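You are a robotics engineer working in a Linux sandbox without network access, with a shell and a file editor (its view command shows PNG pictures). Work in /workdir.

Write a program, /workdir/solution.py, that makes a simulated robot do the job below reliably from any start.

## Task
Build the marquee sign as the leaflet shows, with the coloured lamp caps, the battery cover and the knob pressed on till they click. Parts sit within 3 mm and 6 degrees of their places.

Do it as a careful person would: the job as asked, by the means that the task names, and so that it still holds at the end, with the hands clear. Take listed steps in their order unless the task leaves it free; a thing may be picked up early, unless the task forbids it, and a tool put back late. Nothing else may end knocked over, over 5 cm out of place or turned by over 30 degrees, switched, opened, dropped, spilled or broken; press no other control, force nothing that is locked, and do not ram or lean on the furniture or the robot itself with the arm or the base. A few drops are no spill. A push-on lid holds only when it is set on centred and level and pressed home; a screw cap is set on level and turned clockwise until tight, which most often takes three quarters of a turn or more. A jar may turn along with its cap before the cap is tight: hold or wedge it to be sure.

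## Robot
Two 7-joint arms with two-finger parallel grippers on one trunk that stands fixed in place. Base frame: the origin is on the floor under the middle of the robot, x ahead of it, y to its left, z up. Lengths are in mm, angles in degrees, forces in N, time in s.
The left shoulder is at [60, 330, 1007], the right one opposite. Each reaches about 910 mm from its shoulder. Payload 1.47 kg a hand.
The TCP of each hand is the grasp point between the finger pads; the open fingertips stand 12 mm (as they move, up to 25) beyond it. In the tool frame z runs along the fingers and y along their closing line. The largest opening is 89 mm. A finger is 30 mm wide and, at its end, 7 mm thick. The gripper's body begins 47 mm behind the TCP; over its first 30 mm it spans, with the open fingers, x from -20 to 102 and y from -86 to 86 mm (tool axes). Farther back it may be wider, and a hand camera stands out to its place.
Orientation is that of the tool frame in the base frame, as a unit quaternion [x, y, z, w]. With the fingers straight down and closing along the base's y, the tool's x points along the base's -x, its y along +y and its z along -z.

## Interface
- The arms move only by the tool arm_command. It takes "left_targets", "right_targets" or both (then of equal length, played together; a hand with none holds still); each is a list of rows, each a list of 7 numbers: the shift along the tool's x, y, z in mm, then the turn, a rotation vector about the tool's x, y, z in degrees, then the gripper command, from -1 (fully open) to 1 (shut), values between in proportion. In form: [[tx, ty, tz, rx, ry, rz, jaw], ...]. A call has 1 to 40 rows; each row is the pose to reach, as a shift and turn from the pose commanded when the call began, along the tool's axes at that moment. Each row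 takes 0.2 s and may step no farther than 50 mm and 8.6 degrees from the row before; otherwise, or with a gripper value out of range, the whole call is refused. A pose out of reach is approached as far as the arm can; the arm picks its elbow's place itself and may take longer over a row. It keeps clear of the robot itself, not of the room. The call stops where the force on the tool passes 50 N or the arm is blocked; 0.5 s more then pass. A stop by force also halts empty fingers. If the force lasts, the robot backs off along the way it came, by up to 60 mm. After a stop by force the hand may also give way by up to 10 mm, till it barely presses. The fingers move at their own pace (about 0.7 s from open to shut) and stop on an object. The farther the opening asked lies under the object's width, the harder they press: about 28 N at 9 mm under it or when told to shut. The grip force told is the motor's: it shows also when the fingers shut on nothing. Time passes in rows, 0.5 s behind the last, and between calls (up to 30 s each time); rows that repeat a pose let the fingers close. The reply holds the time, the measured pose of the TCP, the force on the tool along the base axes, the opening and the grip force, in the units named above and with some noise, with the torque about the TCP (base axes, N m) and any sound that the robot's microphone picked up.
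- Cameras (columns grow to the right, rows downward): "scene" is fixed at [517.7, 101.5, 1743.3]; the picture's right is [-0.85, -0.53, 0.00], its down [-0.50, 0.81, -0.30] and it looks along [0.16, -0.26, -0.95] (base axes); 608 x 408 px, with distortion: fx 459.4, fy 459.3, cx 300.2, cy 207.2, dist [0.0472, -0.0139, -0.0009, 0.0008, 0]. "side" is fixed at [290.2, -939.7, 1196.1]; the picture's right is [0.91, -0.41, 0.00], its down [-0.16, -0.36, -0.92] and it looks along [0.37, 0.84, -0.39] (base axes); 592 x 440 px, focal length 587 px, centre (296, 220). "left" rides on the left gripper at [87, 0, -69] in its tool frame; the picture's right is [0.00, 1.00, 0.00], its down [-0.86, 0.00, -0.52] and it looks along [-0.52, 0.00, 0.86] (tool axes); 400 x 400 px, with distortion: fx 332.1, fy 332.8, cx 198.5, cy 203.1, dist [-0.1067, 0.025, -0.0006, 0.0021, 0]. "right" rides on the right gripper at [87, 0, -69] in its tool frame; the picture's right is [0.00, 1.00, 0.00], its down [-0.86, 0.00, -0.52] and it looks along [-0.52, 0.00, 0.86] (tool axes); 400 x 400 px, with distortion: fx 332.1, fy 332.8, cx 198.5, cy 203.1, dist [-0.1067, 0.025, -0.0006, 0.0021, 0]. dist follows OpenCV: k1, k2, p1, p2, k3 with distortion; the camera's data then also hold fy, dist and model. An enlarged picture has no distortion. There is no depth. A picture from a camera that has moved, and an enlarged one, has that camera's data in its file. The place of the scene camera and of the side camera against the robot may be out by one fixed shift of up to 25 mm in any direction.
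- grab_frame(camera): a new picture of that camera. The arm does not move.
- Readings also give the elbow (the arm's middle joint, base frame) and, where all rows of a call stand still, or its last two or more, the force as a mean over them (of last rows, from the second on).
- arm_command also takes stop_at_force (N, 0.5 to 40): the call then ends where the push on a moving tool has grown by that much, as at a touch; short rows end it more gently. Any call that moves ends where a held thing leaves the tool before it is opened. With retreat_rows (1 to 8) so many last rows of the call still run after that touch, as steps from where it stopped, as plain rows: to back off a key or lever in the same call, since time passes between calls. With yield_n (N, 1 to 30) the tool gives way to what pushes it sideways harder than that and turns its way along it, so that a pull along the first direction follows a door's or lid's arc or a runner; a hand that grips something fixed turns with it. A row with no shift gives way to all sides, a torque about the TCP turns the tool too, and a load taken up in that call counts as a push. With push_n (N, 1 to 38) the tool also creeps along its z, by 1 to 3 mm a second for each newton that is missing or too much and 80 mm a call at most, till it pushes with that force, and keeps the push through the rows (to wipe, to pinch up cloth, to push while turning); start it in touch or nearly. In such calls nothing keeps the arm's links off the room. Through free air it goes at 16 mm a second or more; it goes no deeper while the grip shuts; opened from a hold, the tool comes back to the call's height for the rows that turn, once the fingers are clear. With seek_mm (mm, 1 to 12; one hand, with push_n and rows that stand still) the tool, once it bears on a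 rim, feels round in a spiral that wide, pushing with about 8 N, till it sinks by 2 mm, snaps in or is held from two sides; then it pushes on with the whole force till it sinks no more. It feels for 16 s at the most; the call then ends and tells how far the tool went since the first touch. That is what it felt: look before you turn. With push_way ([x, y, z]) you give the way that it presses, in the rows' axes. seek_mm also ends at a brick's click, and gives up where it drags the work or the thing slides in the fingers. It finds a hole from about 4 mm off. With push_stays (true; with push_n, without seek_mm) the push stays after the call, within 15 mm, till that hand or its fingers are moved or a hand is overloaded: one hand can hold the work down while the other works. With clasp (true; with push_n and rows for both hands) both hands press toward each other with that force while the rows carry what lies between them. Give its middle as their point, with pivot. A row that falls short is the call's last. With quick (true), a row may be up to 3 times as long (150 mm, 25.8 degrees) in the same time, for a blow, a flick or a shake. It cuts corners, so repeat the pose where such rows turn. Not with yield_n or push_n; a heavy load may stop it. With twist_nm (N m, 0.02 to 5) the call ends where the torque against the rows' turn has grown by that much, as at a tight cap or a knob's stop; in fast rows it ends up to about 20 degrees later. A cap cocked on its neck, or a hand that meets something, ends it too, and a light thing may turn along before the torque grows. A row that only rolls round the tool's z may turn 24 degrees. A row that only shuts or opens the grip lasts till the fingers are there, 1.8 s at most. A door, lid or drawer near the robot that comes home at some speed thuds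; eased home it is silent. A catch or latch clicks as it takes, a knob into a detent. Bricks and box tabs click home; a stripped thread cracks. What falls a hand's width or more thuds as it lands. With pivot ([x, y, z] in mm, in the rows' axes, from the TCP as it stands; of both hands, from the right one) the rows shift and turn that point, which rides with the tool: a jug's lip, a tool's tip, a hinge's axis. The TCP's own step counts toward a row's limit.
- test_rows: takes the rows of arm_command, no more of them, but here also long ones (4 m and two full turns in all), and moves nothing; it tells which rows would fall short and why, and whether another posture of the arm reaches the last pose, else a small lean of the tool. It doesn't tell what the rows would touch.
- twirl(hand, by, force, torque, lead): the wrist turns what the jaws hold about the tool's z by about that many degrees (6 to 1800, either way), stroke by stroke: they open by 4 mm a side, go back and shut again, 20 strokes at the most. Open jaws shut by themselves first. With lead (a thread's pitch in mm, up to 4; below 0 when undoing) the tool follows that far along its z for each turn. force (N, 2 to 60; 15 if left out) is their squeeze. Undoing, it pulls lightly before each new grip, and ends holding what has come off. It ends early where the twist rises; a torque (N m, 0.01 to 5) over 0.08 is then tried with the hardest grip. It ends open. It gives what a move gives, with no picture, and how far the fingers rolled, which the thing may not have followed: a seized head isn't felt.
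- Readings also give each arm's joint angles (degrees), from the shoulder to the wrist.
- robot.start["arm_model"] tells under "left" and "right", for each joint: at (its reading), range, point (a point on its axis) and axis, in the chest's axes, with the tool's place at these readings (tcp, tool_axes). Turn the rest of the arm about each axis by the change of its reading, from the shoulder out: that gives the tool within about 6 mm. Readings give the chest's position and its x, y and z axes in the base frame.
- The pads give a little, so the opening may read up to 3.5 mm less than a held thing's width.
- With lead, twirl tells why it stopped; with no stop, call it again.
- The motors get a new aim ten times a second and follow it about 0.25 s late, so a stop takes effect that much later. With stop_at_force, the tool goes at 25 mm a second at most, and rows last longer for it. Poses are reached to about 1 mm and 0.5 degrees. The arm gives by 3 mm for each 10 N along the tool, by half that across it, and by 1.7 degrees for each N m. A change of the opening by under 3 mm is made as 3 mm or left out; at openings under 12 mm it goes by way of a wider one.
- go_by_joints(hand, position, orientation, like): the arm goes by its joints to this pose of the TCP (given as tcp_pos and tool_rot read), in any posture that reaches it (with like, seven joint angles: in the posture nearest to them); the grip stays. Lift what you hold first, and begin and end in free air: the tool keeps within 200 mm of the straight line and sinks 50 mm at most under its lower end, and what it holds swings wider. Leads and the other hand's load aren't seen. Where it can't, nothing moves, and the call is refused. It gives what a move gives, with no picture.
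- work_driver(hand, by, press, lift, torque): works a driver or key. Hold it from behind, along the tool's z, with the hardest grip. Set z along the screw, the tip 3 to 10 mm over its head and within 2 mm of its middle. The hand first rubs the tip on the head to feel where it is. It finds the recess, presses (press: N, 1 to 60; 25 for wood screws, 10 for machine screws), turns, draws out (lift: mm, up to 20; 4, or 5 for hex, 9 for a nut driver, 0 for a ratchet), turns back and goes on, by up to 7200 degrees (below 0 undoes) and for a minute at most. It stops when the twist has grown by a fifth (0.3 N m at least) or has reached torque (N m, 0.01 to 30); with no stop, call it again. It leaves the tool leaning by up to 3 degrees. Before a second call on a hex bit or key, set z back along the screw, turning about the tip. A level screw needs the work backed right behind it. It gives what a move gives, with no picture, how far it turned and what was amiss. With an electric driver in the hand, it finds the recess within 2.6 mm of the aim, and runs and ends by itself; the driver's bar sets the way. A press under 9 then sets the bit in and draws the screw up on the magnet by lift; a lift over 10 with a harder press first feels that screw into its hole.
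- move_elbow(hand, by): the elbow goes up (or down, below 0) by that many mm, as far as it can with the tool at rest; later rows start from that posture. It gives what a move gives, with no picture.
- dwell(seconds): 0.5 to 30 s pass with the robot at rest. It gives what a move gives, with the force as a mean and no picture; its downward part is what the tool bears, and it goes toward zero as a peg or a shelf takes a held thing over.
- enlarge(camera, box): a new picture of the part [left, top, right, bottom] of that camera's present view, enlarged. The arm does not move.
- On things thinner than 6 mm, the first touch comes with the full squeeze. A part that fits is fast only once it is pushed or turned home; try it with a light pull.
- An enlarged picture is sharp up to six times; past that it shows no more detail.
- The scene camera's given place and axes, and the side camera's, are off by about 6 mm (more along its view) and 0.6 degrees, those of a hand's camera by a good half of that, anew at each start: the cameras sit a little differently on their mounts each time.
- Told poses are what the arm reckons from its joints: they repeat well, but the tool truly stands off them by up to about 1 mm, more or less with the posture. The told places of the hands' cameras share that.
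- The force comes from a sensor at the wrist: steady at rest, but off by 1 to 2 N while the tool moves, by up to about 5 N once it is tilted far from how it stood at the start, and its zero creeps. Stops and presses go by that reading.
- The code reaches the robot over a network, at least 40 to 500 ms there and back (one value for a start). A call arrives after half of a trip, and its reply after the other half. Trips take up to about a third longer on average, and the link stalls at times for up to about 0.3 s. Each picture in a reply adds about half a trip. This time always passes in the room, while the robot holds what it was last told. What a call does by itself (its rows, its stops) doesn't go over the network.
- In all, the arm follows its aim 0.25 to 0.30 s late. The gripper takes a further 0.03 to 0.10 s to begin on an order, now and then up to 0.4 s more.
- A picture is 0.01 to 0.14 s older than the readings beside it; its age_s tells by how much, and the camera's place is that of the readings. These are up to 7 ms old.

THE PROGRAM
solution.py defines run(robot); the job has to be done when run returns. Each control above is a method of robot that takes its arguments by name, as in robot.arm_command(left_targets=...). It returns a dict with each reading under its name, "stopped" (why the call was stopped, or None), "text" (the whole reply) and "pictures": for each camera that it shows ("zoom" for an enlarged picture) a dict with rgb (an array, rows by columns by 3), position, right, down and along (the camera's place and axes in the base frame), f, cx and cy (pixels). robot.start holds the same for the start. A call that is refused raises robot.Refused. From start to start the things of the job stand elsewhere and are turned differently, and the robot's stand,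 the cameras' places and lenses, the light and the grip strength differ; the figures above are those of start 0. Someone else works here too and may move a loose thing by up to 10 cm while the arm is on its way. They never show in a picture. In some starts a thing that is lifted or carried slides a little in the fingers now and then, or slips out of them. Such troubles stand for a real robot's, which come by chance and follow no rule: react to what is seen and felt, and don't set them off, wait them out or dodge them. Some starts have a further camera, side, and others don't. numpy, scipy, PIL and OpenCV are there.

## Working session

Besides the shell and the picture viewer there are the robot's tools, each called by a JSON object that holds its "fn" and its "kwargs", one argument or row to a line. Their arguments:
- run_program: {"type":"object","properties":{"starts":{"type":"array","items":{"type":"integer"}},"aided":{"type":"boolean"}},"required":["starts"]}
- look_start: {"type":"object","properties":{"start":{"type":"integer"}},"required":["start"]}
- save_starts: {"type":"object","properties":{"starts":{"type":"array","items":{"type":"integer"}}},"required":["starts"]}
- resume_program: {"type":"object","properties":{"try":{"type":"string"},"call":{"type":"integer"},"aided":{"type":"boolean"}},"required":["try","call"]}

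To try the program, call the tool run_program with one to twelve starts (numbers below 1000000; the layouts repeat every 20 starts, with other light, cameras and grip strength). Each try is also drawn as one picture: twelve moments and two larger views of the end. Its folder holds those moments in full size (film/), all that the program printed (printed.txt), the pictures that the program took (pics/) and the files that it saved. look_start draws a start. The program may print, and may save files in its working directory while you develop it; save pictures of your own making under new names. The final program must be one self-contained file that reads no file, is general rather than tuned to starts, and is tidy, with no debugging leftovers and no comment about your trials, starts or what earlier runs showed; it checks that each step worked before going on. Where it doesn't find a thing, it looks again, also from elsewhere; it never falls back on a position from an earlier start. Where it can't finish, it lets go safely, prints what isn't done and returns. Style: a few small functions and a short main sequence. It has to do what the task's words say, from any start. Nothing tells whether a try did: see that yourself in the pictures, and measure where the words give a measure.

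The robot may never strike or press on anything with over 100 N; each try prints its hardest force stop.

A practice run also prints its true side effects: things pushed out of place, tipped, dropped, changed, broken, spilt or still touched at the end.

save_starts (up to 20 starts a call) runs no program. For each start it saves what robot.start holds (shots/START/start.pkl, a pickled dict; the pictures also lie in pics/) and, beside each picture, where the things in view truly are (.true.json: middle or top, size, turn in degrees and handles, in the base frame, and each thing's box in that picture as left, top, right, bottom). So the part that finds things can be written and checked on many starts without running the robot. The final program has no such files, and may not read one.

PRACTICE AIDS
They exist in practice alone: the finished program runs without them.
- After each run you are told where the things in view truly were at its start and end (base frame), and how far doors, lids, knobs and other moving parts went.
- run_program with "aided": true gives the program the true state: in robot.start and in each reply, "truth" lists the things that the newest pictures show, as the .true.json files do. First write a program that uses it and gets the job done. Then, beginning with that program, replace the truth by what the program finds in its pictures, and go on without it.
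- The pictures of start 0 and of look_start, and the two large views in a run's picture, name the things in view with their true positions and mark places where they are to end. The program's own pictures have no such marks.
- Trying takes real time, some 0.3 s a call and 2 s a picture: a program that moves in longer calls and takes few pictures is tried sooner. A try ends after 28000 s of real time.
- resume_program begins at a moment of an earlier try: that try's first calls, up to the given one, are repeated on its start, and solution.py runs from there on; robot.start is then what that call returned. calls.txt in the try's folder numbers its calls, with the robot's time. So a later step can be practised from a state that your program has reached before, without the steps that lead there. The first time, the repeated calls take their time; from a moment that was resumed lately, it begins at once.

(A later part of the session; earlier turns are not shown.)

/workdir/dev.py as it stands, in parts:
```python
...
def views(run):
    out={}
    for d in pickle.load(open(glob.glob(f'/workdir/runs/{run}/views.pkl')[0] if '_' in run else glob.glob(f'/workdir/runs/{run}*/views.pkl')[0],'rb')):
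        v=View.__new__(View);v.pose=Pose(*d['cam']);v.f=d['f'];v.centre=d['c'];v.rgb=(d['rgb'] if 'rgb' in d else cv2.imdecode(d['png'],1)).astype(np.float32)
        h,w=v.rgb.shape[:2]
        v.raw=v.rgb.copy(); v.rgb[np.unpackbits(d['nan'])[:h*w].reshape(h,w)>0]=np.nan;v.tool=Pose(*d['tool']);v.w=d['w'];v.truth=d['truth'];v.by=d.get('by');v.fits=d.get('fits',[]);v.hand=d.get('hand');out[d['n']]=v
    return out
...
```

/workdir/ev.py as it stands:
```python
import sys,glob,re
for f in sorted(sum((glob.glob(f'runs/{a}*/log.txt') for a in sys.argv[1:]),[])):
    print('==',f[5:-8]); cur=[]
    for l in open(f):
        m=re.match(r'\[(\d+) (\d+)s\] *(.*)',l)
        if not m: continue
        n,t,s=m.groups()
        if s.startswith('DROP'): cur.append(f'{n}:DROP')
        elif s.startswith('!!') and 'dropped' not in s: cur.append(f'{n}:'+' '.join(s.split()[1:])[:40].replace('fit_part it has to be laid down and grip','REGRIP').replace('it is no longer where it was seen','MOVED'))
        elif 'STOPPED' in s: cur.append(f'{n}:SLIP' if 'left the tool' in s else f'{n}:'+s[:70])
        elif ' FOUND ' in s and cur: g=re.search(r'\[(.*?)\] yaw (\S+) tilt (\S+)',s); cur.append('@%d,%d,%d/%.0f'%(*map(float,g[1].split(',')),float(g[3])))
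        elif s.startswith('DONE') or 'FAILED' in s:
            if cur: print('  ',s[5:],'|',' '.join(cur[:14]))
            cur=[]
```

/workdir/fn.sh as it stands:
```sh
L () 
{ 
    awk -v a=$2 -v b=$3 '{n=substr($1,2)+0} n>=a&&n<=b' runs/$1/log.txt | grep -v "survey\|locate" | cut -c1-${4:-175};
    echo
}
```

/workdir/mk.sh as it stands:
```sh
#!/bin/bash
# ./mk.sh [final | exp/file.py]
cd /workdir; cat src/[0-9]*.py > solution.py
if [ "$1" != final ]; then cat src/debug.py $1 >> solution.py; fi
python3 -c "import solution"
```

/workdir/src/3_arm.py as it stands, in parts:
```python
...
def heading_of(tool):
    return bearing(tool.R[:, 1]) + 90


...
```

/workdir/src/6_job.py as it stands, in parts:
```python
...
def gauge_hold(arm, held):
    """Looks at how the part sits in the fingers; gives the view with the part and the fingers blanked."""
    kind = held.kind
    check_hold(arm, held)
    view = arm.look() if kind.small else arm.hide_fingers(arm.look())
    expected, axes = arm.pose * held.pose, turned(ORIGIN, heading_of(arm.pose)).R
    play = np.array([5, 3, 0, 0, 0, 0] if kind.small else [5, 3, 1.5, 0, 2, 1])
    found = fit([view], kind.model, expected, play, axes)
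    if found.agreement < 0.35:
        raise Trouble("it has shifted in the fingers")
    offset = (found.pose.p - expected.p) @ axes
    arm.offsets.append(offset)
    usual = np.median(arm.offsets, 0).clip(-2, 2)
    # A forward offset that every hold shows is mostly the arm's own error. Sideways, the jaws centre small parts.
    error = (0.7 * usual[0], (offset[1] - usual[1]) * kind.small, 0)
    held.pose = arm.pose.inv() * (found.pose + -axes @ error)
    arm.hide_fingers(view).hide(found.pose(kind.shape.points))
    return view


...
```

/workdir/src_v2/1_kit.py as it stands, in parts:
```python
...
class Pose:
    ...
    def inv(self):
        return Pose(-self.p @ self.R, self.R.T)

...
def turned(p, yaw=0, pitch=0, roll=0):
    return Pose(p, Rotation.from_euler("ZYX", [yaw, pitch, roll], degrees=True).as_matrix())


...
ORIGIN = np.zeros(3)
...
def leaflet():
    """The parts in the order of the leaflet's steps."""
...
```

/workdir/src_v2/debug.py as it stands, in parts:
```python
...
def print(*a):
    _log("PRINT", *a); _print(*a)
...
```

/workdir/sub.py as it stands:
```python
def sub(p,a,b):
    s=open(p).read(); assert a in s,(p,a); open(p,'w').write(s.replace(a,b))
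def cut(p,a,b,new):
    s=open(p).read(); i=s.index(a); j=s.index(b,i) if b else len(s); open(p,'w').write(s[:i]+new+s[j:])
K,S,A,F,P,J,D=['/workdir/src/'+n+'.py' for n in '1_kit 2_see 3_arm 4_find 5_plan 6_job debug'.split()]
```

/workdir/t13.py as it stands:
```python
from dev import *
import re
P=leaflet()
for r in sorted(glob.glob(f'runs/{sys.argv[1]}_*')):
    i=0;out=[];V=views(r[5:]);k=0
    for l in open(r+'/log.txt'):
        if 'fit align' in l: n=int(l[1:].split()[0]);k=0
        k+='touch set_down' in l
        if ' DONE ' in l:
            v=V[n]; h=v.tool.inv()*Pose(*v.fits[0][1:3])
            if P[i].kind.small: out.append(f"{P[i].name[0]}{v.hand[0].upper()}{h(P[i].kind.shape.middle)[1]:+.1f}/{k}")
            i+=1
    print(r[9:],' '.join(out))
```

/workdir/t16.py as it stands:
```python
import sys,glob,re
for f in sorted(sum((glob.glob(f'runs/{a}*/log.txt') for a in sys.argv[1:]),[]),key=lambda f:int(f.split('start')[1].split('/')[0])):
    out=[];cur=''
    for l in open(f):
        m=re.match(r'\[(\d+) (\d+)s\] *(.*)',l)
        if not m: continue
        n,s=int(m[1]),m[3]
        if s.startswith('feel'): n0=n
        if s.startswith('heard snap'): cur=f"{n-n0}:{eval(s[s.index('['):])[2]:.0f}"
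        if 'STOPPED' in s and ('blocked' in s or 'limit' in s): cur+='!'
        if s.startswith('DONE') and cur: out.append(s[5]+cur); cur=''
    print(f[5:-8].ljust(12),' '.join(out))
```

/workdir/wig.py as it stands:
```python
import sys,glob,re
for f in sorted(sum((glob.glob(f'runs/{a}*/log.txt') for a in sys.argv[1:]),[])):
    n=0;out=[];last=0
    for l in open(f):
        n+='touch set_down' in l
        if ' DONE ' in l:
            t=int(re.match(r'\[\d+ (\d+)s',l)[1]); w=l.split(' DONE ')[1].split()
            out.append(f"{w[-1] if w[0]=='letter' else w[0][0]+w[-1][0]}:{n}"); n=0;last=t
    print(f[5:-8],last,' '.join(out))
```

{"fn": "run_program", "kwargs": {
  "starts": [401,604,213,826,940,1053]
}}

```text
start 401: the program ran to its end; ended at 1011 s after 577 calls; force stops 0; side effects: none; picture: runs/022_start401/film.png
truly, at the start (base frame, mm): walnut back board middle [763.0, -180.0, 766.0], turned -90.0 degrees; letter b middle [795.0, 119.0, 752.0], turned -90.0 degrees; letter a middle [627.0, 120.0, 752.0], turned -90.0 degrees; letter r middle [795.0, -484.0, 752.0], turned -90.0 degrees; battery pack middle [660.0, -445.0, 753.0], turned -90.0 degrees; yellow lamp cap middle [571.0, 0.0, 756.0], turned -90.0 degrees; yellow lamp cap middle [571.0, -300.0, 756.0], turned -90.0 degrees; yellow lamp cap middle [627.0, -210.0, 756.0], turned -90.0 degrees; yellow lamp cap middle [571.0, -120.0, 756.0], turned -90.0 degrees; yellow lamp cap middle [627.0, -30.0, 756.0], turned -90.0 degrees; green lamp cap middle [627.0, -330.0, 756.0], turned -90.0 degrees; green lamp cap middle [571.0, -240.0, 756.0], turned -90.0 degrees; green lamp cap middle [627.0, -150.0, 756.0], turned -90.0 degrees; green lamp cap middle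 [571.0, -60.0, 756.0], turned -90.0 degrees; blue lamp cap middle [571.0, -360.0, 756.0], turned -90.0 degrees; blue lamp cap middle [627.0, -270.0, 756.0], turned -90.0 degrees
truly, at the end (base frame, mm): walnut back board middle [763.0, -180.0, 766.0], turned -90.0 degrees; letter b middle [763.0, -28.0, 772.0], turned -90.0 degrees; letter a middle [763.0, -132.0, 772.0], turned -90.0 degrees; letter r middle [764.0, -240.0, 772.0], turned -90.0 degrees; battery pack middle [795.0, -342.0, 773.0], turned -90.0 degrees; yellow lamp cap middle [763.0, 6.0, 793.0], turned -82.0 degrees; yellow lamp cap middle [735.0, -60.0, 793.0], turned -73.0 degrees; yellow lamp cap middle [791.0, -56.0, 793.0], turned -74.0 degrees; yellow lamp cap middle [710.0, 6.0, 793.0], turned -74.0 degrees; yellow lamp cap middle [816.0, 6.0, 793.0], turned -81.0 degrees; green lamp cap middle [710.0, -167.0, 793.0], turned -59.0 degrees; green lamp cap middle [710.0, -96.0, 793.0], turned -63.0 degrees; green lamp cap middle [813.0, -131.0, 793.0], turned -93.0 degrees; green lamp cap middle [739.0, -131.0, 793.0], turned -104.0 degrees; blue lamp cap middle [710.0, -267.0, 793.0], turned -86.0 degrees; blue lamp cap middle [816.0, -204.0, 793.0], turned -89.0 degrees
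The sign is built.

start 604: the program ran to its end; ended at 862 s after 583 calls; force stops 0; side effects: none; picture: runs/022_start604/film.png
truly, at the start (base frame, mm): walnut back board middle [763.0, -180.0, 766.0], turned -90.0 degrees; letter b middle [795.0, 119.0, 752.0], turned -90.0 degrees; letter a middle [627.0, 120.0, 752.0], turned -90.0 degrees; letter r middle [795.0, -484.0, 752.0], turned -90.0 degrees; battery pack middle [660.0, -445.0, 753.0], turned -90.0 degrees; yellow lamp cap middle [571.0, 0.0, 756.0], turned -90.0 degrees; yellow lamp cap middle [571.0, -300.0, 756.0], turned -90.0 degrees; yellow lamp cap middle [627.0, -210.0, 756.0], turned -90.0 degrees; yellow lamp cap middle [571.0, -120.0, 756.0], turned -90.0 degrees; yellow lamp cap middle [627.0, -30.0, 756.0], turned -90.0 degrees; green lamp cap middle [627.0, -330.0, 756.0], turned -90.0 degrees; green lamp cap middle [571.0, -240.0, 756.0], turned -90.0 degrees; green lamp cap middle [627.0, -150.0, 756.0], turned -90.0 degrees; green lamp cap middle [571.0, -60.0, 756.0], turned -90.0 degrees; blue lamp cap middle [571.0, -360.0, 756.0], turned -90.0 degrees; blue lamp cap middle [627.0, -270.0, 756.0], turned -90.0 degrees
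truly, at the end (base frame, mm): walnut back board middle [763.0, -180.0, 766.0], turned -90.0 degrees; letter b middle [763.0, -28.0, 772.0], turned -90.0 degrees; letter a middle [764.0, -132.0, 772.0], turned -90.0 degrees; letter r middle [763.0, -240.0, 772.0], turned -90.0 degrees; battery pack middle [795.0, -342.0, 773.0], turned -90.0 degrees; yellow lamp cap middle [763.0, 6.0, 793.0], turned -81.0 degrees; yellow lamp cap middle [735.0, -60.0, 793.0], turned -74.0 degrees; yellow lamp cap middle [791.0, -56.0, 793.0], turned -82.0 degrees; yellow lamp cap middle [710.0, 6.0, 793.0], turned -81.0 degrees; yellow lamp cap middle [816.0, 6.0, 793.0], turned -86.0 degrees; green lamp cap middle [710.0, -167.0, 793.0], turned -63.0 degrees; green lamp cap middle [710.0, -96.0, 793.0], turned -59.0 degrees; green lamp cap middle [813.0, -131.0, 793.0], turned -92.0 degrees; green lamp cap middle [739.0, -131.0, 793.0], turned -106.0 degrees; blue lamp cap middle [710.0, -268.0, 793.0], turned -87.0 degrees; blue lamp cap middle [816.0, -204.0, 793.0], turned -91.0 degrees
The sign is built.

start 213: the program ran to its end; ended at 1026 s after 619 calls; force stops 0; side effects: none; picture: runs/022_start213/film.png
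truly, at the start (base frame, mm): walnut back board middle [763.0, -180.0, 766.0], turned -90.0 degrees; letter b middle [795.0, 119.0, 752.0], turned -90.0 degrees; letter a middle [627.0, 120.0, 752.0], turned -90.0 degrees; letter r middle [795.0, -484.0, 752.0], turned -90.0 degrees; battery pack middle [660.0, -445.0, 753.0], turned -90.0 degrees; yellow lamp cap middle [571.0, 0.0, 756.0], turned -90.0 degrees; yellow lamp cap middle [571.0, -300.0, 756.0], turned -90.0 degrees; yellow lamp cap middle [627.0, -210.0, 756.0], turned -90.0 degrees; yellow lamp cap middle [571.0, -120.0, 756.0], turned -90.0 degrees; yellow lamp cap middle [627.0, -30.0, 756.0], turned -90.0 degrees; green lamp cap middle [627.0, -330.0, 756.0], turned -90.0 degrees; green lamp cap middle [571.0, -240.0, 756.0], turned -90.0 degrees; green lamp cap middle [627.0, -150.0, 756.0], turned -90.0 degrees; green lamp cap middle [571.0, -60.0, 756.0], turned -90.0 degrees; blue lamp cap middle [571.0, -360.0, 756.0], turned -90.0 degrees; blue lamp cap middle [627.0, -270.0, 756.0], turned -90.0 degrees
truly, at the end (base frame, mm): walnut back board middle [763.0, -181.0, 766.0], turned -90.0 degrees; letter b middle [763.0, -29.0, 772.0], turned -90.0 degrees; letter a middle [763.0, -133.0, 772.0], turned -90.0 degrees; letter r middle [763.0, -242.0, 772.0], turned -90.0 degrees; battery pack middle [795.0, -344.0, 773.0], turned -90.0 degrees; yellow lamp cap middle [763.0, 5.0, 793.0], turned -88.0 degrees; yellow lamp cap middle [735.0, -61.0, 793.0], turned -66.0 degrees; yellow lamp cap middle [791.0, -57.0, 793.0], turned -78.0 degrees; yellow lamp cap middle [710.0, 5.0, 793.0], turned -80.0 degrees; yellow lamp cap middle [816.0, 4.0, 793.0], turned -98.0 degrees; green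 lamp cap middle [710.0, -168.0, 793.0], turned -60.0 degrees; green lamp cap middle [710.0, -97.0, 793.0], turned -66.0 degrees; green lamp cap middle [813.0, -133.0, 793.0], turned -97.0 degrees; green lamp cap middle [739.0, -132.0, 793.0], turned -98.0 degrees; blue lamp cap middle [710.0, -269.0, 793.0], turned -83.0 degrees; blue lamp cap middle [816.0, -206.0, 793.0], turned -96.0 degrees
The sign is built.

start 826: the program ran to its end; ended at 855 s after 583 calls; force stops 0; side effects: none; picture: runs/022_start826/film.png
truly, at the start (base frame, mm): walnut back board middle [763.0, -180.0, 766.0], turned -90.0 degrees; letter b middle [795.0, 119.0, 752.0], turned -90.0 degrees; letter a middle [627.0, 120.0, 752.0], turned -90.0 degrees; letter r middle [795.0, -484.0, 752.0], turned -90.0 degrees; battery pack middle [660.0, -445.0, 753.0], turned -90.0 degrees; yellow lamp cap middle [571.0, 0.0, 756.0], turned -90.0 degrees; yellow lamp cap middle [571.0, -300.0, 756.0], turned -90.0 degrees; yellow lamp cap middle [627.0, -210.0, 756.0], turned -90.0 degrees; yellow lamp cap middle [571.0, -120.0, 756.0], turned -90.0 degrees; yellow lamp cap middle [627.0, -30.0, 756.0], turned -90.0 degrees; green lamp cap middle [627.0, -330.0, 756.0], turned -90.0 degrees; green lamp cap middle [571.0, -240.0, 756.0], turned -90.0 degrees; green lamp cap middle [627.0, -150.0, 756.0], turned -90.0 degrees; green lamp cap middle [571.0, -60.0, 756.0], turned -90.0 degrees; blue lamp cap middle [571.0, -360.0, 756.0], turned -90.0 degrees; blue lamp cap middle [627.0, -270.0, 756.0], turned -90.0 degrees
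truly, at the end (base frame, mm): walnut back board middle [763.0, -181.0, 766.0], turned -90.0 degrees; letter b middle [763.0, -29.0, 772.0], turned -90.0 degrees; letter a middle [763.0, -132.0, 772.0], turned -90.0 degrees; letter r middle [764.0, -240.0, 772.0], turned -90.0 degrees; battery pack middle [795.0, -343.0, 773.0], turned -90.0 degrees; yellow lamp cap middle [763.0, 5.0, 793.0], turned -88.0 degrees; yellow lamp cap middle [735.0, -60.0, 793.0], turned -72.0 degrees; yellow lamp cap middle [791.0, -56.0, 793.0], turned -81.0 degrees; yellow lamp cap middle [710.0, 5.0, 793.0], turned -77.0 degrees; yellow lamp cap middle [816.0, 5.0, 793.0], turned -87.0 degrees; green lamp cap middle [710.0, -167.0, 793.0], turned -62.0 degrees; green lamp cap middle [710.0, -96.0, 793.0], turned -67.0 degrees; green lamp cap middle [813.0, -132.0, 793.0], turned -91.0 degrees; green lamp cap middle [739.0, -132.0, 793.0], turned -103.0 degrees; blue lamp cap middle [710.0, -268.0, 793.0], turned -86.0 degrees; blue lamp cap middle [816.0, -205.0, 793.0], turned -93.0 degrees
The sign is built.

start 940: the program ran to its end; ended at 872 s after 629 calls; force stops 0; side effects: none; picture: runs/022_start940/film.png
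truly, at the start (base frame, mm): walnut back board middle [763.0, -180.0, 766.0], turned -90.0 degrees; letter b middle [795.0, 119.0, 752.0], turned -90.0 degrees; letter a middle [627.0, 120.0, 752.0], turned -90.0 degrees; letter r middle [795.0, -484.0, 752.0], turned -90.0 degrees; battery pack middle [660.0, -445.0, 753.0], turned -90.0 degrees; yellow lamp cap middle [571.0, 0.0, 756.0], turned -90.0 degrees; yellow lamp cap middle [571.0, -300.0, 756.0], turned -90.0 degrees; yellow lamp cap middle [627.0, -210.0, 756.0], turned -90.0 degrees; yellow lamp cap middle [571.0, -120.0, 756.0], turned -90.0 degrees; yellow lamp cap middle [627.0, -30.0, 756.0], turned -90.0 degrees; green lamp cap middle [627.0, -330.0, 756.0], turned -90.0 degrees; green lamp cap middle [571.0, -240.0, 756.0], turned -90.0 degrees; green lamp cap middle [627.0, -150.0, 756.0], turned -90.0 degrees; green lamp cap middle [571.0, -60.0, 756.0], turned -90.0 degrees; blue lamp cap middle [571.0, -360.0, 756.0], turned -90.0 degrees; blue lamp cap middle [627.0, -270.0, 756.0], turned -90.0 degrees
truly, at the end (base frame, mm): walnut back board middle [763.0, -180.0, 766.0], turned -90.0 degrees; letter b middle [763.0, -27.0, 772.0], turned -90.0 degrees; letter a middle [764.0, -130.0, 772.0], turned -90.0 degrees; letter r middle [764.0, -240.0, 772.0], turned -90.0 degrees; battery pack middle [795.0, -342.0, 773.0], turned -90.0 degrees; yellow lamp cap middle [763.0, 6.0, 793.0], turned -88.0 degrees; yellow lamp cap middle [736.0, -59.0, 793.0], turned -72.0 degrees; yellow lamp cap middle [710.0, 6.0, 793.0], turned -73.0 degrees; yellow lamp cap middle [791.0, -56.0, 793.0], turned -79.0 degrees; yellow lamp cap middle [816.0, 6.0, 793.0], turned -82.0 degrees; green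 lamp cap middle [710.0, -166.0, 793.0], turned -68.0 degrees; green lamp cap middle [710.0, -96.0, 793.0], turned -61.0 degrees; green lamp cap middle [813.0, -131.0, 793.0], turned -90.0 degrees; green lamp cap middle [739.0, -131.0, 793.0], turned -105.0 degrees; blue lamp cap middle [710.0, -267.0, 793.0], turned -87.0 degrees; blue lamp cap middle [816.0, -204.0, 793.0], turned -89.0 degrees
The sign is built.

start 1053: the program ran to its end; ended at 837 s after 577 calls; force stops 0; side effects: none; picture: runs/022_start1053/film.png
truly, at the start (base frame, mm): walnut back board middle [763.0, -180.0, 766.0], turned -90.0 degrees; letter b middle [795.0, 119.0, 752.0], turned -90.0 degrees; letter a middle [627.0, 120.0, 752.0], turned -90.0 degrees; letter r middle [795.0, -484.0, 752.0], turned -90.0 degrees; battery pack middle [660.0, -445.0, 753.0], turned -90.0 degrees; yellow lamp cap middle [571.0, 0.0, 756.0], turned -90.0 degrees; yellow lamp cap middle [571.0, -300.0, 756.0], turned -90.0 degrees; yellow lamp cap middle [627.0, -210.0, 756.0], turned -90.0 degrees; yellow lamp cap middle [571.0, -120.0, 756.0], turned -90.0 degrees; yellow lamp cap middle [627.0, -30.0, 756.0], turned -90.0 degrees; green lamp cap middle [627.0, -330.0, 756.0], turned -90.0 degrees; green lamp cap middle [571.0, -240.0, 756.0], turned -90.0 degrees; green lamp cap middle [627.0, -150.0, 756.0], turned -90.0 degrees; green lamp cap middle [571.0, -60.0, 756.0], turned -90.0 degrees; blue lamp cap middle [571.0, -360.0, 756.0], turned -90.0 degrees; blue lamp cap middle [627.0, -270.0, 756.0], turned -90.0 degrees
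truly, at the end (base frame, mm): walnut back board middle [763.0, -180.0, 766.0], turned -90.0 degrees; letter b middle [764.0, -28.0, 772.0], turned -90.0 degrees; letter a middle [764.0, -132.0, 772.0], turned -90.0 degrees; letter r middle [763.0, -241.0, 772.0], turned -90.0 degrees; battery pack middle [795.0, -343.0, 773.0], turned -90.0 degrees; yellow lamp cap middle [763.0, 6.0, 793.0], turned -101.0 degrees; yellow lamp cap middle [735.0, -60.0, 793.0], turned -69.0 degrees; yellow lamp cap middle [791.0, -56.0, 793.0], turned -81.0 degrees; yellow lamp cap middle [710.0, 6.0, 793.0], turned -83.0 degrees; yellow lamp cap middle [816.0, 6.0, 793.0], turned -80.0 degrees; green lamp cap middle [710.0, -167.0, 793.0], turned -60.0 degrees; green lamp cap middle [710.0, -96.0, 793.0], turned -60.0 degrees; green lamp cap middle [813.0, -131.0, 793.0], turned -91.0 degrees; green lamp cap middle [739.0, -131.0, 793.0], turned -101.0 degrees; blue lamp cap middle [710.0, -268.0, 793.0], turned -81.0 degrees; blue lamp cap middle [816.0, -204.0, 793.0], turned -92.0 degrees
The sign is built.
```

```bash
cd /workdir && python3 wig.py 022 && python3 t17.py 022; python3 ev.py 022; python3 t13.py 022; python3 t16.py 022; rm -rf src_v3; cp -r src src_v3; . fn.sh; L 021_start940 598 612
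```

```text
022_start1053 829 R:1 A:1 B:1 y1:2 y2:2 y3:3 y4:1 y5:1 g1:1 g2:1 g3:1 g4:1 b1:1 b2:1 b3:1 b4:1 bp:1 bc:1 kk:1
022_start213 1016 R:2 A:1 B:1 y1:2 y2:2 y3:2 y4:1 y5:2 g1:2 g2:2 g3:2 g4:2 b1:2 b2:2 b3:2 b4:2 bp:5 bc:3 kk:2
022_start401 1000 R:1 A:1 B:1 y1:1 y2:1 y3:1 y4:2 y5:2 g1:1 g2:1 g3:1 g4:1 b1:1 b2:1 b3:1 b4:1 bp:3 bc:1 kk:1
022_start604 854 R:1 A:1 B:1 y1:2 y2:2 y3:2 y4:2 y5:2 g1:1 g2:1 g3:1 g4:1 b1:1 b2:1 b3:1 b4:1 bp:1 bc:1 kk:1
022_start826 846 R:1 A:2 B:1 y1:2 y2:2 y3:2 y4:2 y5:2 g1:1 g2:1 g3:1 g4:1 b1:1 b2:1 b3:1 b4:1 bp:1 bc:1 kk:1
022_start940 865 R:2 A:1 B:3 y1:2 y2:2 y3:2 y4:1 y5:1 g1:2 g2:2 g3:1 g4:2 b1:1 b2:1 b3:1 b4:2 bp:4 bc:1 kk:2
start1053  [  nan   0.1 -14.4   0.5   0.5   0.6  -0.2] [  nan   1.6 -13.2   1.5   1.5   1.2  -0.1]
start213   [  nan  -0.6 -15.2  -0.1   0.    0.   -0.6] [  nan   1.8 -13.1   1.5   1.5   1.2   0.3]
start401   [  nan   1.7 -13.1   1.7   1.7   1.3   0.2] [  nan   1.5 -13.1   1.4   1.4   0.9   0.4]
start604   [  nan   1.4 -13.5   1.4   1.4   1.1   0.2] [  nan   1.4 -13.2   1.5   1.5   1.2   0.1]
start826   [  nan   1.  -13.9   1.4   1.3   1.1   0.4] [  nan   1.1 -13.4   1.1   1.1   0.8   0.1]
start940   [  nan   0.8 -13.7   1.1   1.    0.7  -0.1] [  nan  -0.  -14.6   0.2   0.1   0.3  -0.2]
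vision err, d, hold x, first, last, released, F
== 022_start1053
== 022_start213
   letter R | 45:pick MOVED @793,-541,742/0
== 022_start401
   letter A | 70:pick MOVED @632,217,751/6
== 022_start604
   letter A | 73:pick MOVED @606,224,740/0
== 022_start826
== 022_start940
   letter B | 102:SLIP 102:pick stopped in row 4 (left hand): the h @798,117,747/0
   yellow cap 1 | 168:STOPPED stopped in row 3 (left hand): the arm was blocked; the command
   yellow cap 2 | 177:pick MOVED @638,-35,747/0
start1053 yL+0.1/2 yL+0.1/2 yL+0.2/3 yL+0.1/1 yL+0.2/1 gR-0.2/1 gR-0.1/1 gR-0.1/1 gR-0.1/1 bR+0.0/1 bR-0.3/1 bR-0.2/1 bR-0.2/1 bR-0.0/1 bR+1.0/1 kR-0.2/1
start213 yL-0.0/2 yL-0.1/2 yL-0.1/2 yL-0.1/1 yL+0.0/2 gR-1.1/2 gR-0.8/2 gR-0.9/2 gR-0.8/2 bR-0.7/2 bR-0.9/2 bR-0.8/2 bR-0.8/2 bR-0.8/5 bR+0.3/3 kR-0.9/2
start401 yL+0.1/1 yL+0.1/1 yL-0.0/1 yL+0.0/2 yL+0.2/2 gR+0.3/1 gR+0.4/1 gR+0.4/1 gR+0.4/1 bR+0.5/1 bR+0.3/1 bR+0.4/1 bR+0.4/1 bR+0.4/3 bR+1.4/1 kR+0.5/1
start604 yL-0.6/2 yL-0.6/2 yL-0.7/2 yL-0.7/2 yL-0.6/2 gR-0.1/1 gR-0.1/1 gR+0.1/1 gR-0.1/1 bR+0.4/1 bR+0.0/1 bR-0.1/1 bR-0.1/1 bR-0.1/1 bR+0.9/1 kR-0.2/1
start826 yL-0.5/2 yL-0.5/2 yL-0.5/2 yL-0.5/2 yL-0.5/2 gR-0.1/1 gR+0.0/1 gR+0.0/1 gR+0.0/1 bR+0.1/1 bR+0.1/1 bR-0.0/1 bR-0.0/1 bR-0.1/1 bR+1.1/1 kR-0.1/1
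start940 yL+1.0/2 yL+1.1/2 yL+1.0/2 yL+1.0/1 yL+1.1/1 gR+1.0/2 gR+1.1/2 gR+1.1/1 gR+1.0/2 bR+1.4/1 bR+1.0/1 bR+0.9/1 bR+1.1/2 bR+1.1/4 bR+2.0/1 kR+1.0/2
022_start213 y3:14 y4:22 y4:20 y2:11 y4:20 g4:22 g3:19 g2:13 g4:26 b3:16 b4:24 b2:13 b3:19 b3:18 k3:22
022_start401 y4:20 y3:17 y4:21 y4:25 y5:27 g4:22 g3:19 g2:12 g4:26 b4:23 b3:18 b4:27 b4:27 b4:24 k3:21
022_start604 y3:15 y3:16 y4:21 y3:18 y3:16 g4:23 g3:20 g3:20 g3:20 b3:18 b4:25 b4:29 b4:28 b4:25 k3:23
022_start826 y5:26 y5:28 y4:21 y5:31 y5:26 g3:16 g3:18 g3:19 g3:19 b4:22 b4:24 b3:20 b4:28 b3:17 k3:22
022_start940 y6:4! y3:18 y4:22 y3:19 y3:17 g4:23 g3:19 g4:27 g3:20 b4:23 b3:18 b3:21 b3:21 b4:25 k5:37
022_start1053 y3:15 y5:28 y4:21 y4:24 y3:16 g3:18 g3:20 g2:15 g4:28 b4:24 b4:25 b4:28 b4:29 b4:26 k4:29
[599 846s]    touch set_down [714.7, -345.9, 804.1] above aim 6.0 [-0.1, -0.1, 0.9] 27.5
[600 848s]    released [715.2, -345.2, 804.1] h 0 l 31 [21.0, 38.0, -19.0, 108.0, 55.0, 9.0, -44.0]
[604 853s]    touch feel [716.2, -346.1, 820.8] above aim 11.0 [-0.4, -0.6, 1.3] 0.0
[604 853s]    feel 2.0
[605 854s]    press aim [714.7, -345.9, 814.2] at [716.1, -346.2, 820.6] F [-2.3, 0.1, 9.8] lean 31.2
[606 855s]    press aim [712.8, -345.7, 807.6] at [715.9, -346.2, 820.5] F [-2.4, 0.1, 16.6] lean 31.7
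[607 856s]    press aim [710.9, -345.5, 801.0] at [715.7, -346.3, 820.4] F [-4.4, 0.8, 25.0] lean 32.2
[608 858s]    heard snap [-2.4, 0.0, 4.2]
[608 858s]    STOPPED stopped in row 3 (right hand): the force on the tool passed its limit at 50 N (the readings are from after the stop); the commanded pose is now the measu
[608 858s]    press aim [715.3, -346.2, 819.6] at [715.3, -346.2, 819.6] F [-2.4, 0.0, 4.2] lean 32.4
[609 859s]    press aim [716.0, -345.9, 823.8] at [716.1, -345.7, 823.1] F [-0.3, -0.2, 0.6] lean 30.7
[609 859s] DONE knob
```

View /workdir/runs/022_start940/film.png

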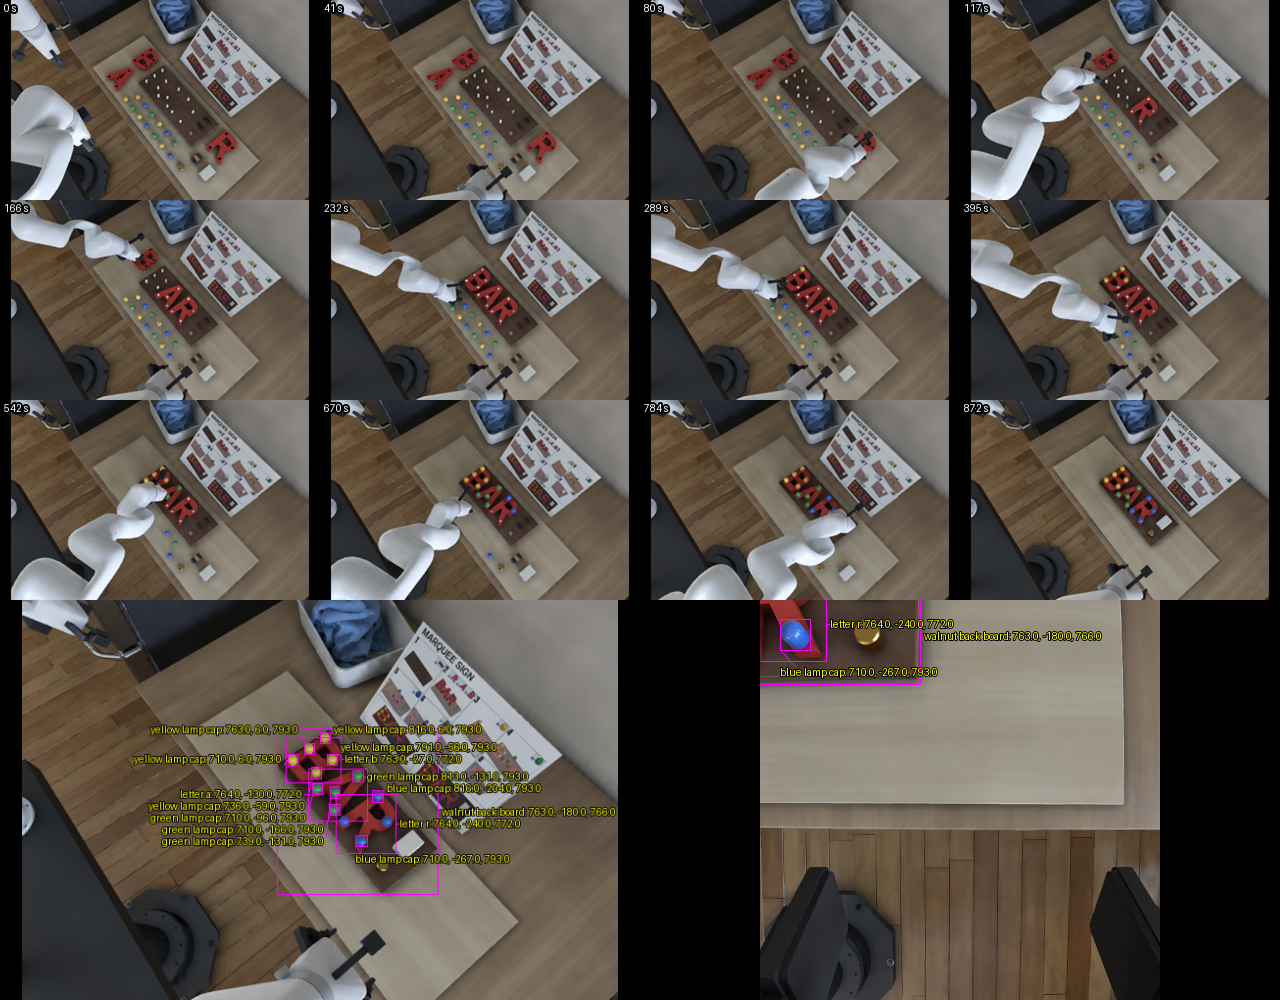

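```bash
cd /workdir; . fn.sh; L 022_start940 160 172; cat > t19.py <<'E'
from dev import *
import re
P=leaflet(); rows=[]
for r in sorted(sum((glob.glob(f'runs/{a}_*') for a in sys.argv[1:]),[])):
    i=0;V=views(r[5:]);out={'left':[],'right':[]}
    for l in open(r+'/log.txt'):
        a=re.findall(r'\[([^\]]*)\]',l)
        if 'fit align' in l and 'board' not in l: T=[];d=np.array(eval(a[2]));n=int(l[1:].split()[0])
        if 'touch set_down' in l: T.append((np.array(eval(a[1])),np.array(eval(a[2]))))
        if 'released' in l: rel=np.array(eval(a[1]))
        if 'touch feel' in l: f0=np.array(eval(a[2]))
        if ' DONE ' in l:
            if 'cap' in P[i].name:
                v=V[n]; ax=turned(ORIGIN,heading_of(v.tool)).R[:,1]
                out[v.hand].append([d@ax,(T[0][0]-rel)@ax,(T[-1][1]-f0)@ax,len(T)])
            i+=1
    for k in out:
        if out[k]: rows.append(np.mean(out[k],0)); print(r[5:],k,rows[-1].round(2))
rows=np.array(rows)
for j in (1,2): print(np.polyfit(rows[:,0],rows[:,j],1),np.corrcoef(rows[:,0],rows[:,j])[0,1])
E
python3 t19.py 020 022
```

```text
[162 258s]    touch feel [819.8, 2.7, 837.9] above aim 10.0 [0.8, 0.8, 1.5] 0.0
[162 258s]    feel 1.0
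[163 259s]    press aim [818.3, 3.1, 831.3] at [819.4, 3.0, 837.6] F [0.5, 0.5, 6.8] lean 31.6
[164 260s]    press aim [817.0, 3.6, 824.7] at [819.1, 2.9, 837.4] F [1.2, 0.4, 12.0] lean 32.2
[165 261s]    press aim [815.9, 3.9, 818.1] at [819.3, 2.9, 837.3] F [-0.1, 0.6, 16.8] lean 32.7
[166 263s]    press aim [814.4, 4.4, 811.5] at [819.4, 2.6, 837.1] F [-1.2, 1.7, 22.7] lean 33.1
[167 264s]    press aim [812.6, 5.2, 804.9] at [819.2, 2.8, 836.9] F [-0.4, 1.0, 26.9] lean 33.6
[168 265s]    heard snap [-0.5, 1.0, 3.6]
[168 265s]    STOPPED stopped in row 3 (left hand): the arm was blocked; the commanded pose is now the measured one [815.2, 6.3, 832.5]
[168 265s]    press aim [818.8, 2.9, 836.5] at [818.8, 2.9, 836.5] F [-0.5, 1.0, 3.6] lean 33.8
[169 266s]    press aim [819.5, 2.6, 840.9] at [819.8, 2.3, 840.1] F [0.7, 1.0, 0.8] lean 31.3
[169 266s] DONE yellow cap 1

020_start1053 left [-0.01  0.33  1.03  1.6 ]
020_start1053 right [ 0.17  0.31 -0.06  1.38]
020_start401 left [0.07 0.6  0.36 1.8 ]
020_start401 right [-0.31 -0.21 -0.83  1.88]
020_start438 left [-0.49  0.59  0.47  1.2 ]
020_start438 right [-0.16  0.08 -0.12  1.  ]
020_start519 left [-0.41  0.11 -0.03  2.  ]
020_start519 right [0.2  0.8  0.68 1.25]
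020_start604 left [0.47 0.51 1.11 2.2 ]
020_start604 right [-0.03 -0.1  -0.2   1.38]
020_start711 left [0.49 0.57 1.09 2.  ]
020_start711 right [-0.71 -0.08 -0.09  1.  ]
020_start826 left [0.77 0.76 1.86 2.2 ]
020_start826 right [-0.26  0.41  0.31  1.12]
020_start940 left [-1.14 -0.54 -1.12  1.8 ]
020_start940 right [-0.64  0.06 -0.06  1.12]
022_start1053 left [-0.17  0.54  1.03  1.8 ]
022_start1053 right [ 0.13  0.2  -0.23  1.  ]
022_start213 left [0.05 0.24 0.86 1.8 ]
022_start213 right [0.83 0.71 1.92 2.  ]
022_start401 left [-0.09  0.44  0.64  1.4 ]
022_start401 right [-0.41 -0.37 -0.34  1.  ]
022_start604 left [0.63 0.76 1.53 2.  ]
022_start604 right [ 0.    0.14 -0.14  1.  ]
022_start826 left [0.49 0.89 2.15 2.  ]
022_start826 right [0.   0.4  0.08 1.  ]
022_start940 left [-1.06 -0.81 -1.49  1.6 ]
022_start940 right [-1.07 -0.03 -0.19  1.5 ]
[0.63 0.32] 0.7932749948986286
[1.37 0.49] 0.8100231854787213
```

```bash
cd /workdir && python3 - <<'E'
from sub import *
cut(J,"    offset = (found.pose.p - expected.p) @ axes","    held.pose = arm.pose.inv() * (found.pose + -axes","""    offset = (found.pose.p - expected.p) @ axes * (1, 1, 0)
    arm.offsets.append(offset)
    usual = np.median(arm.offsets, 0).clip(-2, 2)
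    # An offset that every hold shows is mostly the arm's own error. Sideways, the jaws centre small parts.
    error = 0.7 * usual + (offset - usual) * (0, kind.small, 0)
""")
E
sed -n 47,66p src/6_job.py; ./mk.sh
```

```text
def gauge_hold(arm, held):
    """Looks at how the part sits in the fingers; gives the view with the part and the fingers blanked."""
    kind = held.kind
    check_hold(arm, held)
    view = arm.look() if kind.small else arm.hide_fingers(arm.look())
    expected, axes = arm.pose * held.pose, turned(ORIGIN, heading_of(arm.pose)).R
    play = np.array([5, 3, 0, 0, 0, 0] if kind.small else [5, 3, 1.5, 0, 2, 1])
    found = fit([view], kind.model, expected, play, axes)
    if found.agreement < 0.35:
        raise Trouble("it has shifted in the fingers")
    offset = (found.pose.p - expected.p) @ axes * (1, 1, 0)
    arm.offsets.append(offset)
    usual = np.median(arm.offsets, 0).clip(-2, 2)
    # An offset that every hold shows is mostly the arm's own error. Sideways, the jaws centre small parts.
    error = 0.7 * usual + (offset - usual) * (0, kind.small, 0)
    held.pose = arm.pose.inv() * (found.pose + -axes @ error)
    arm.hide_fingers(view).hide(found.pose(kind.shape.points))
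    return view
```

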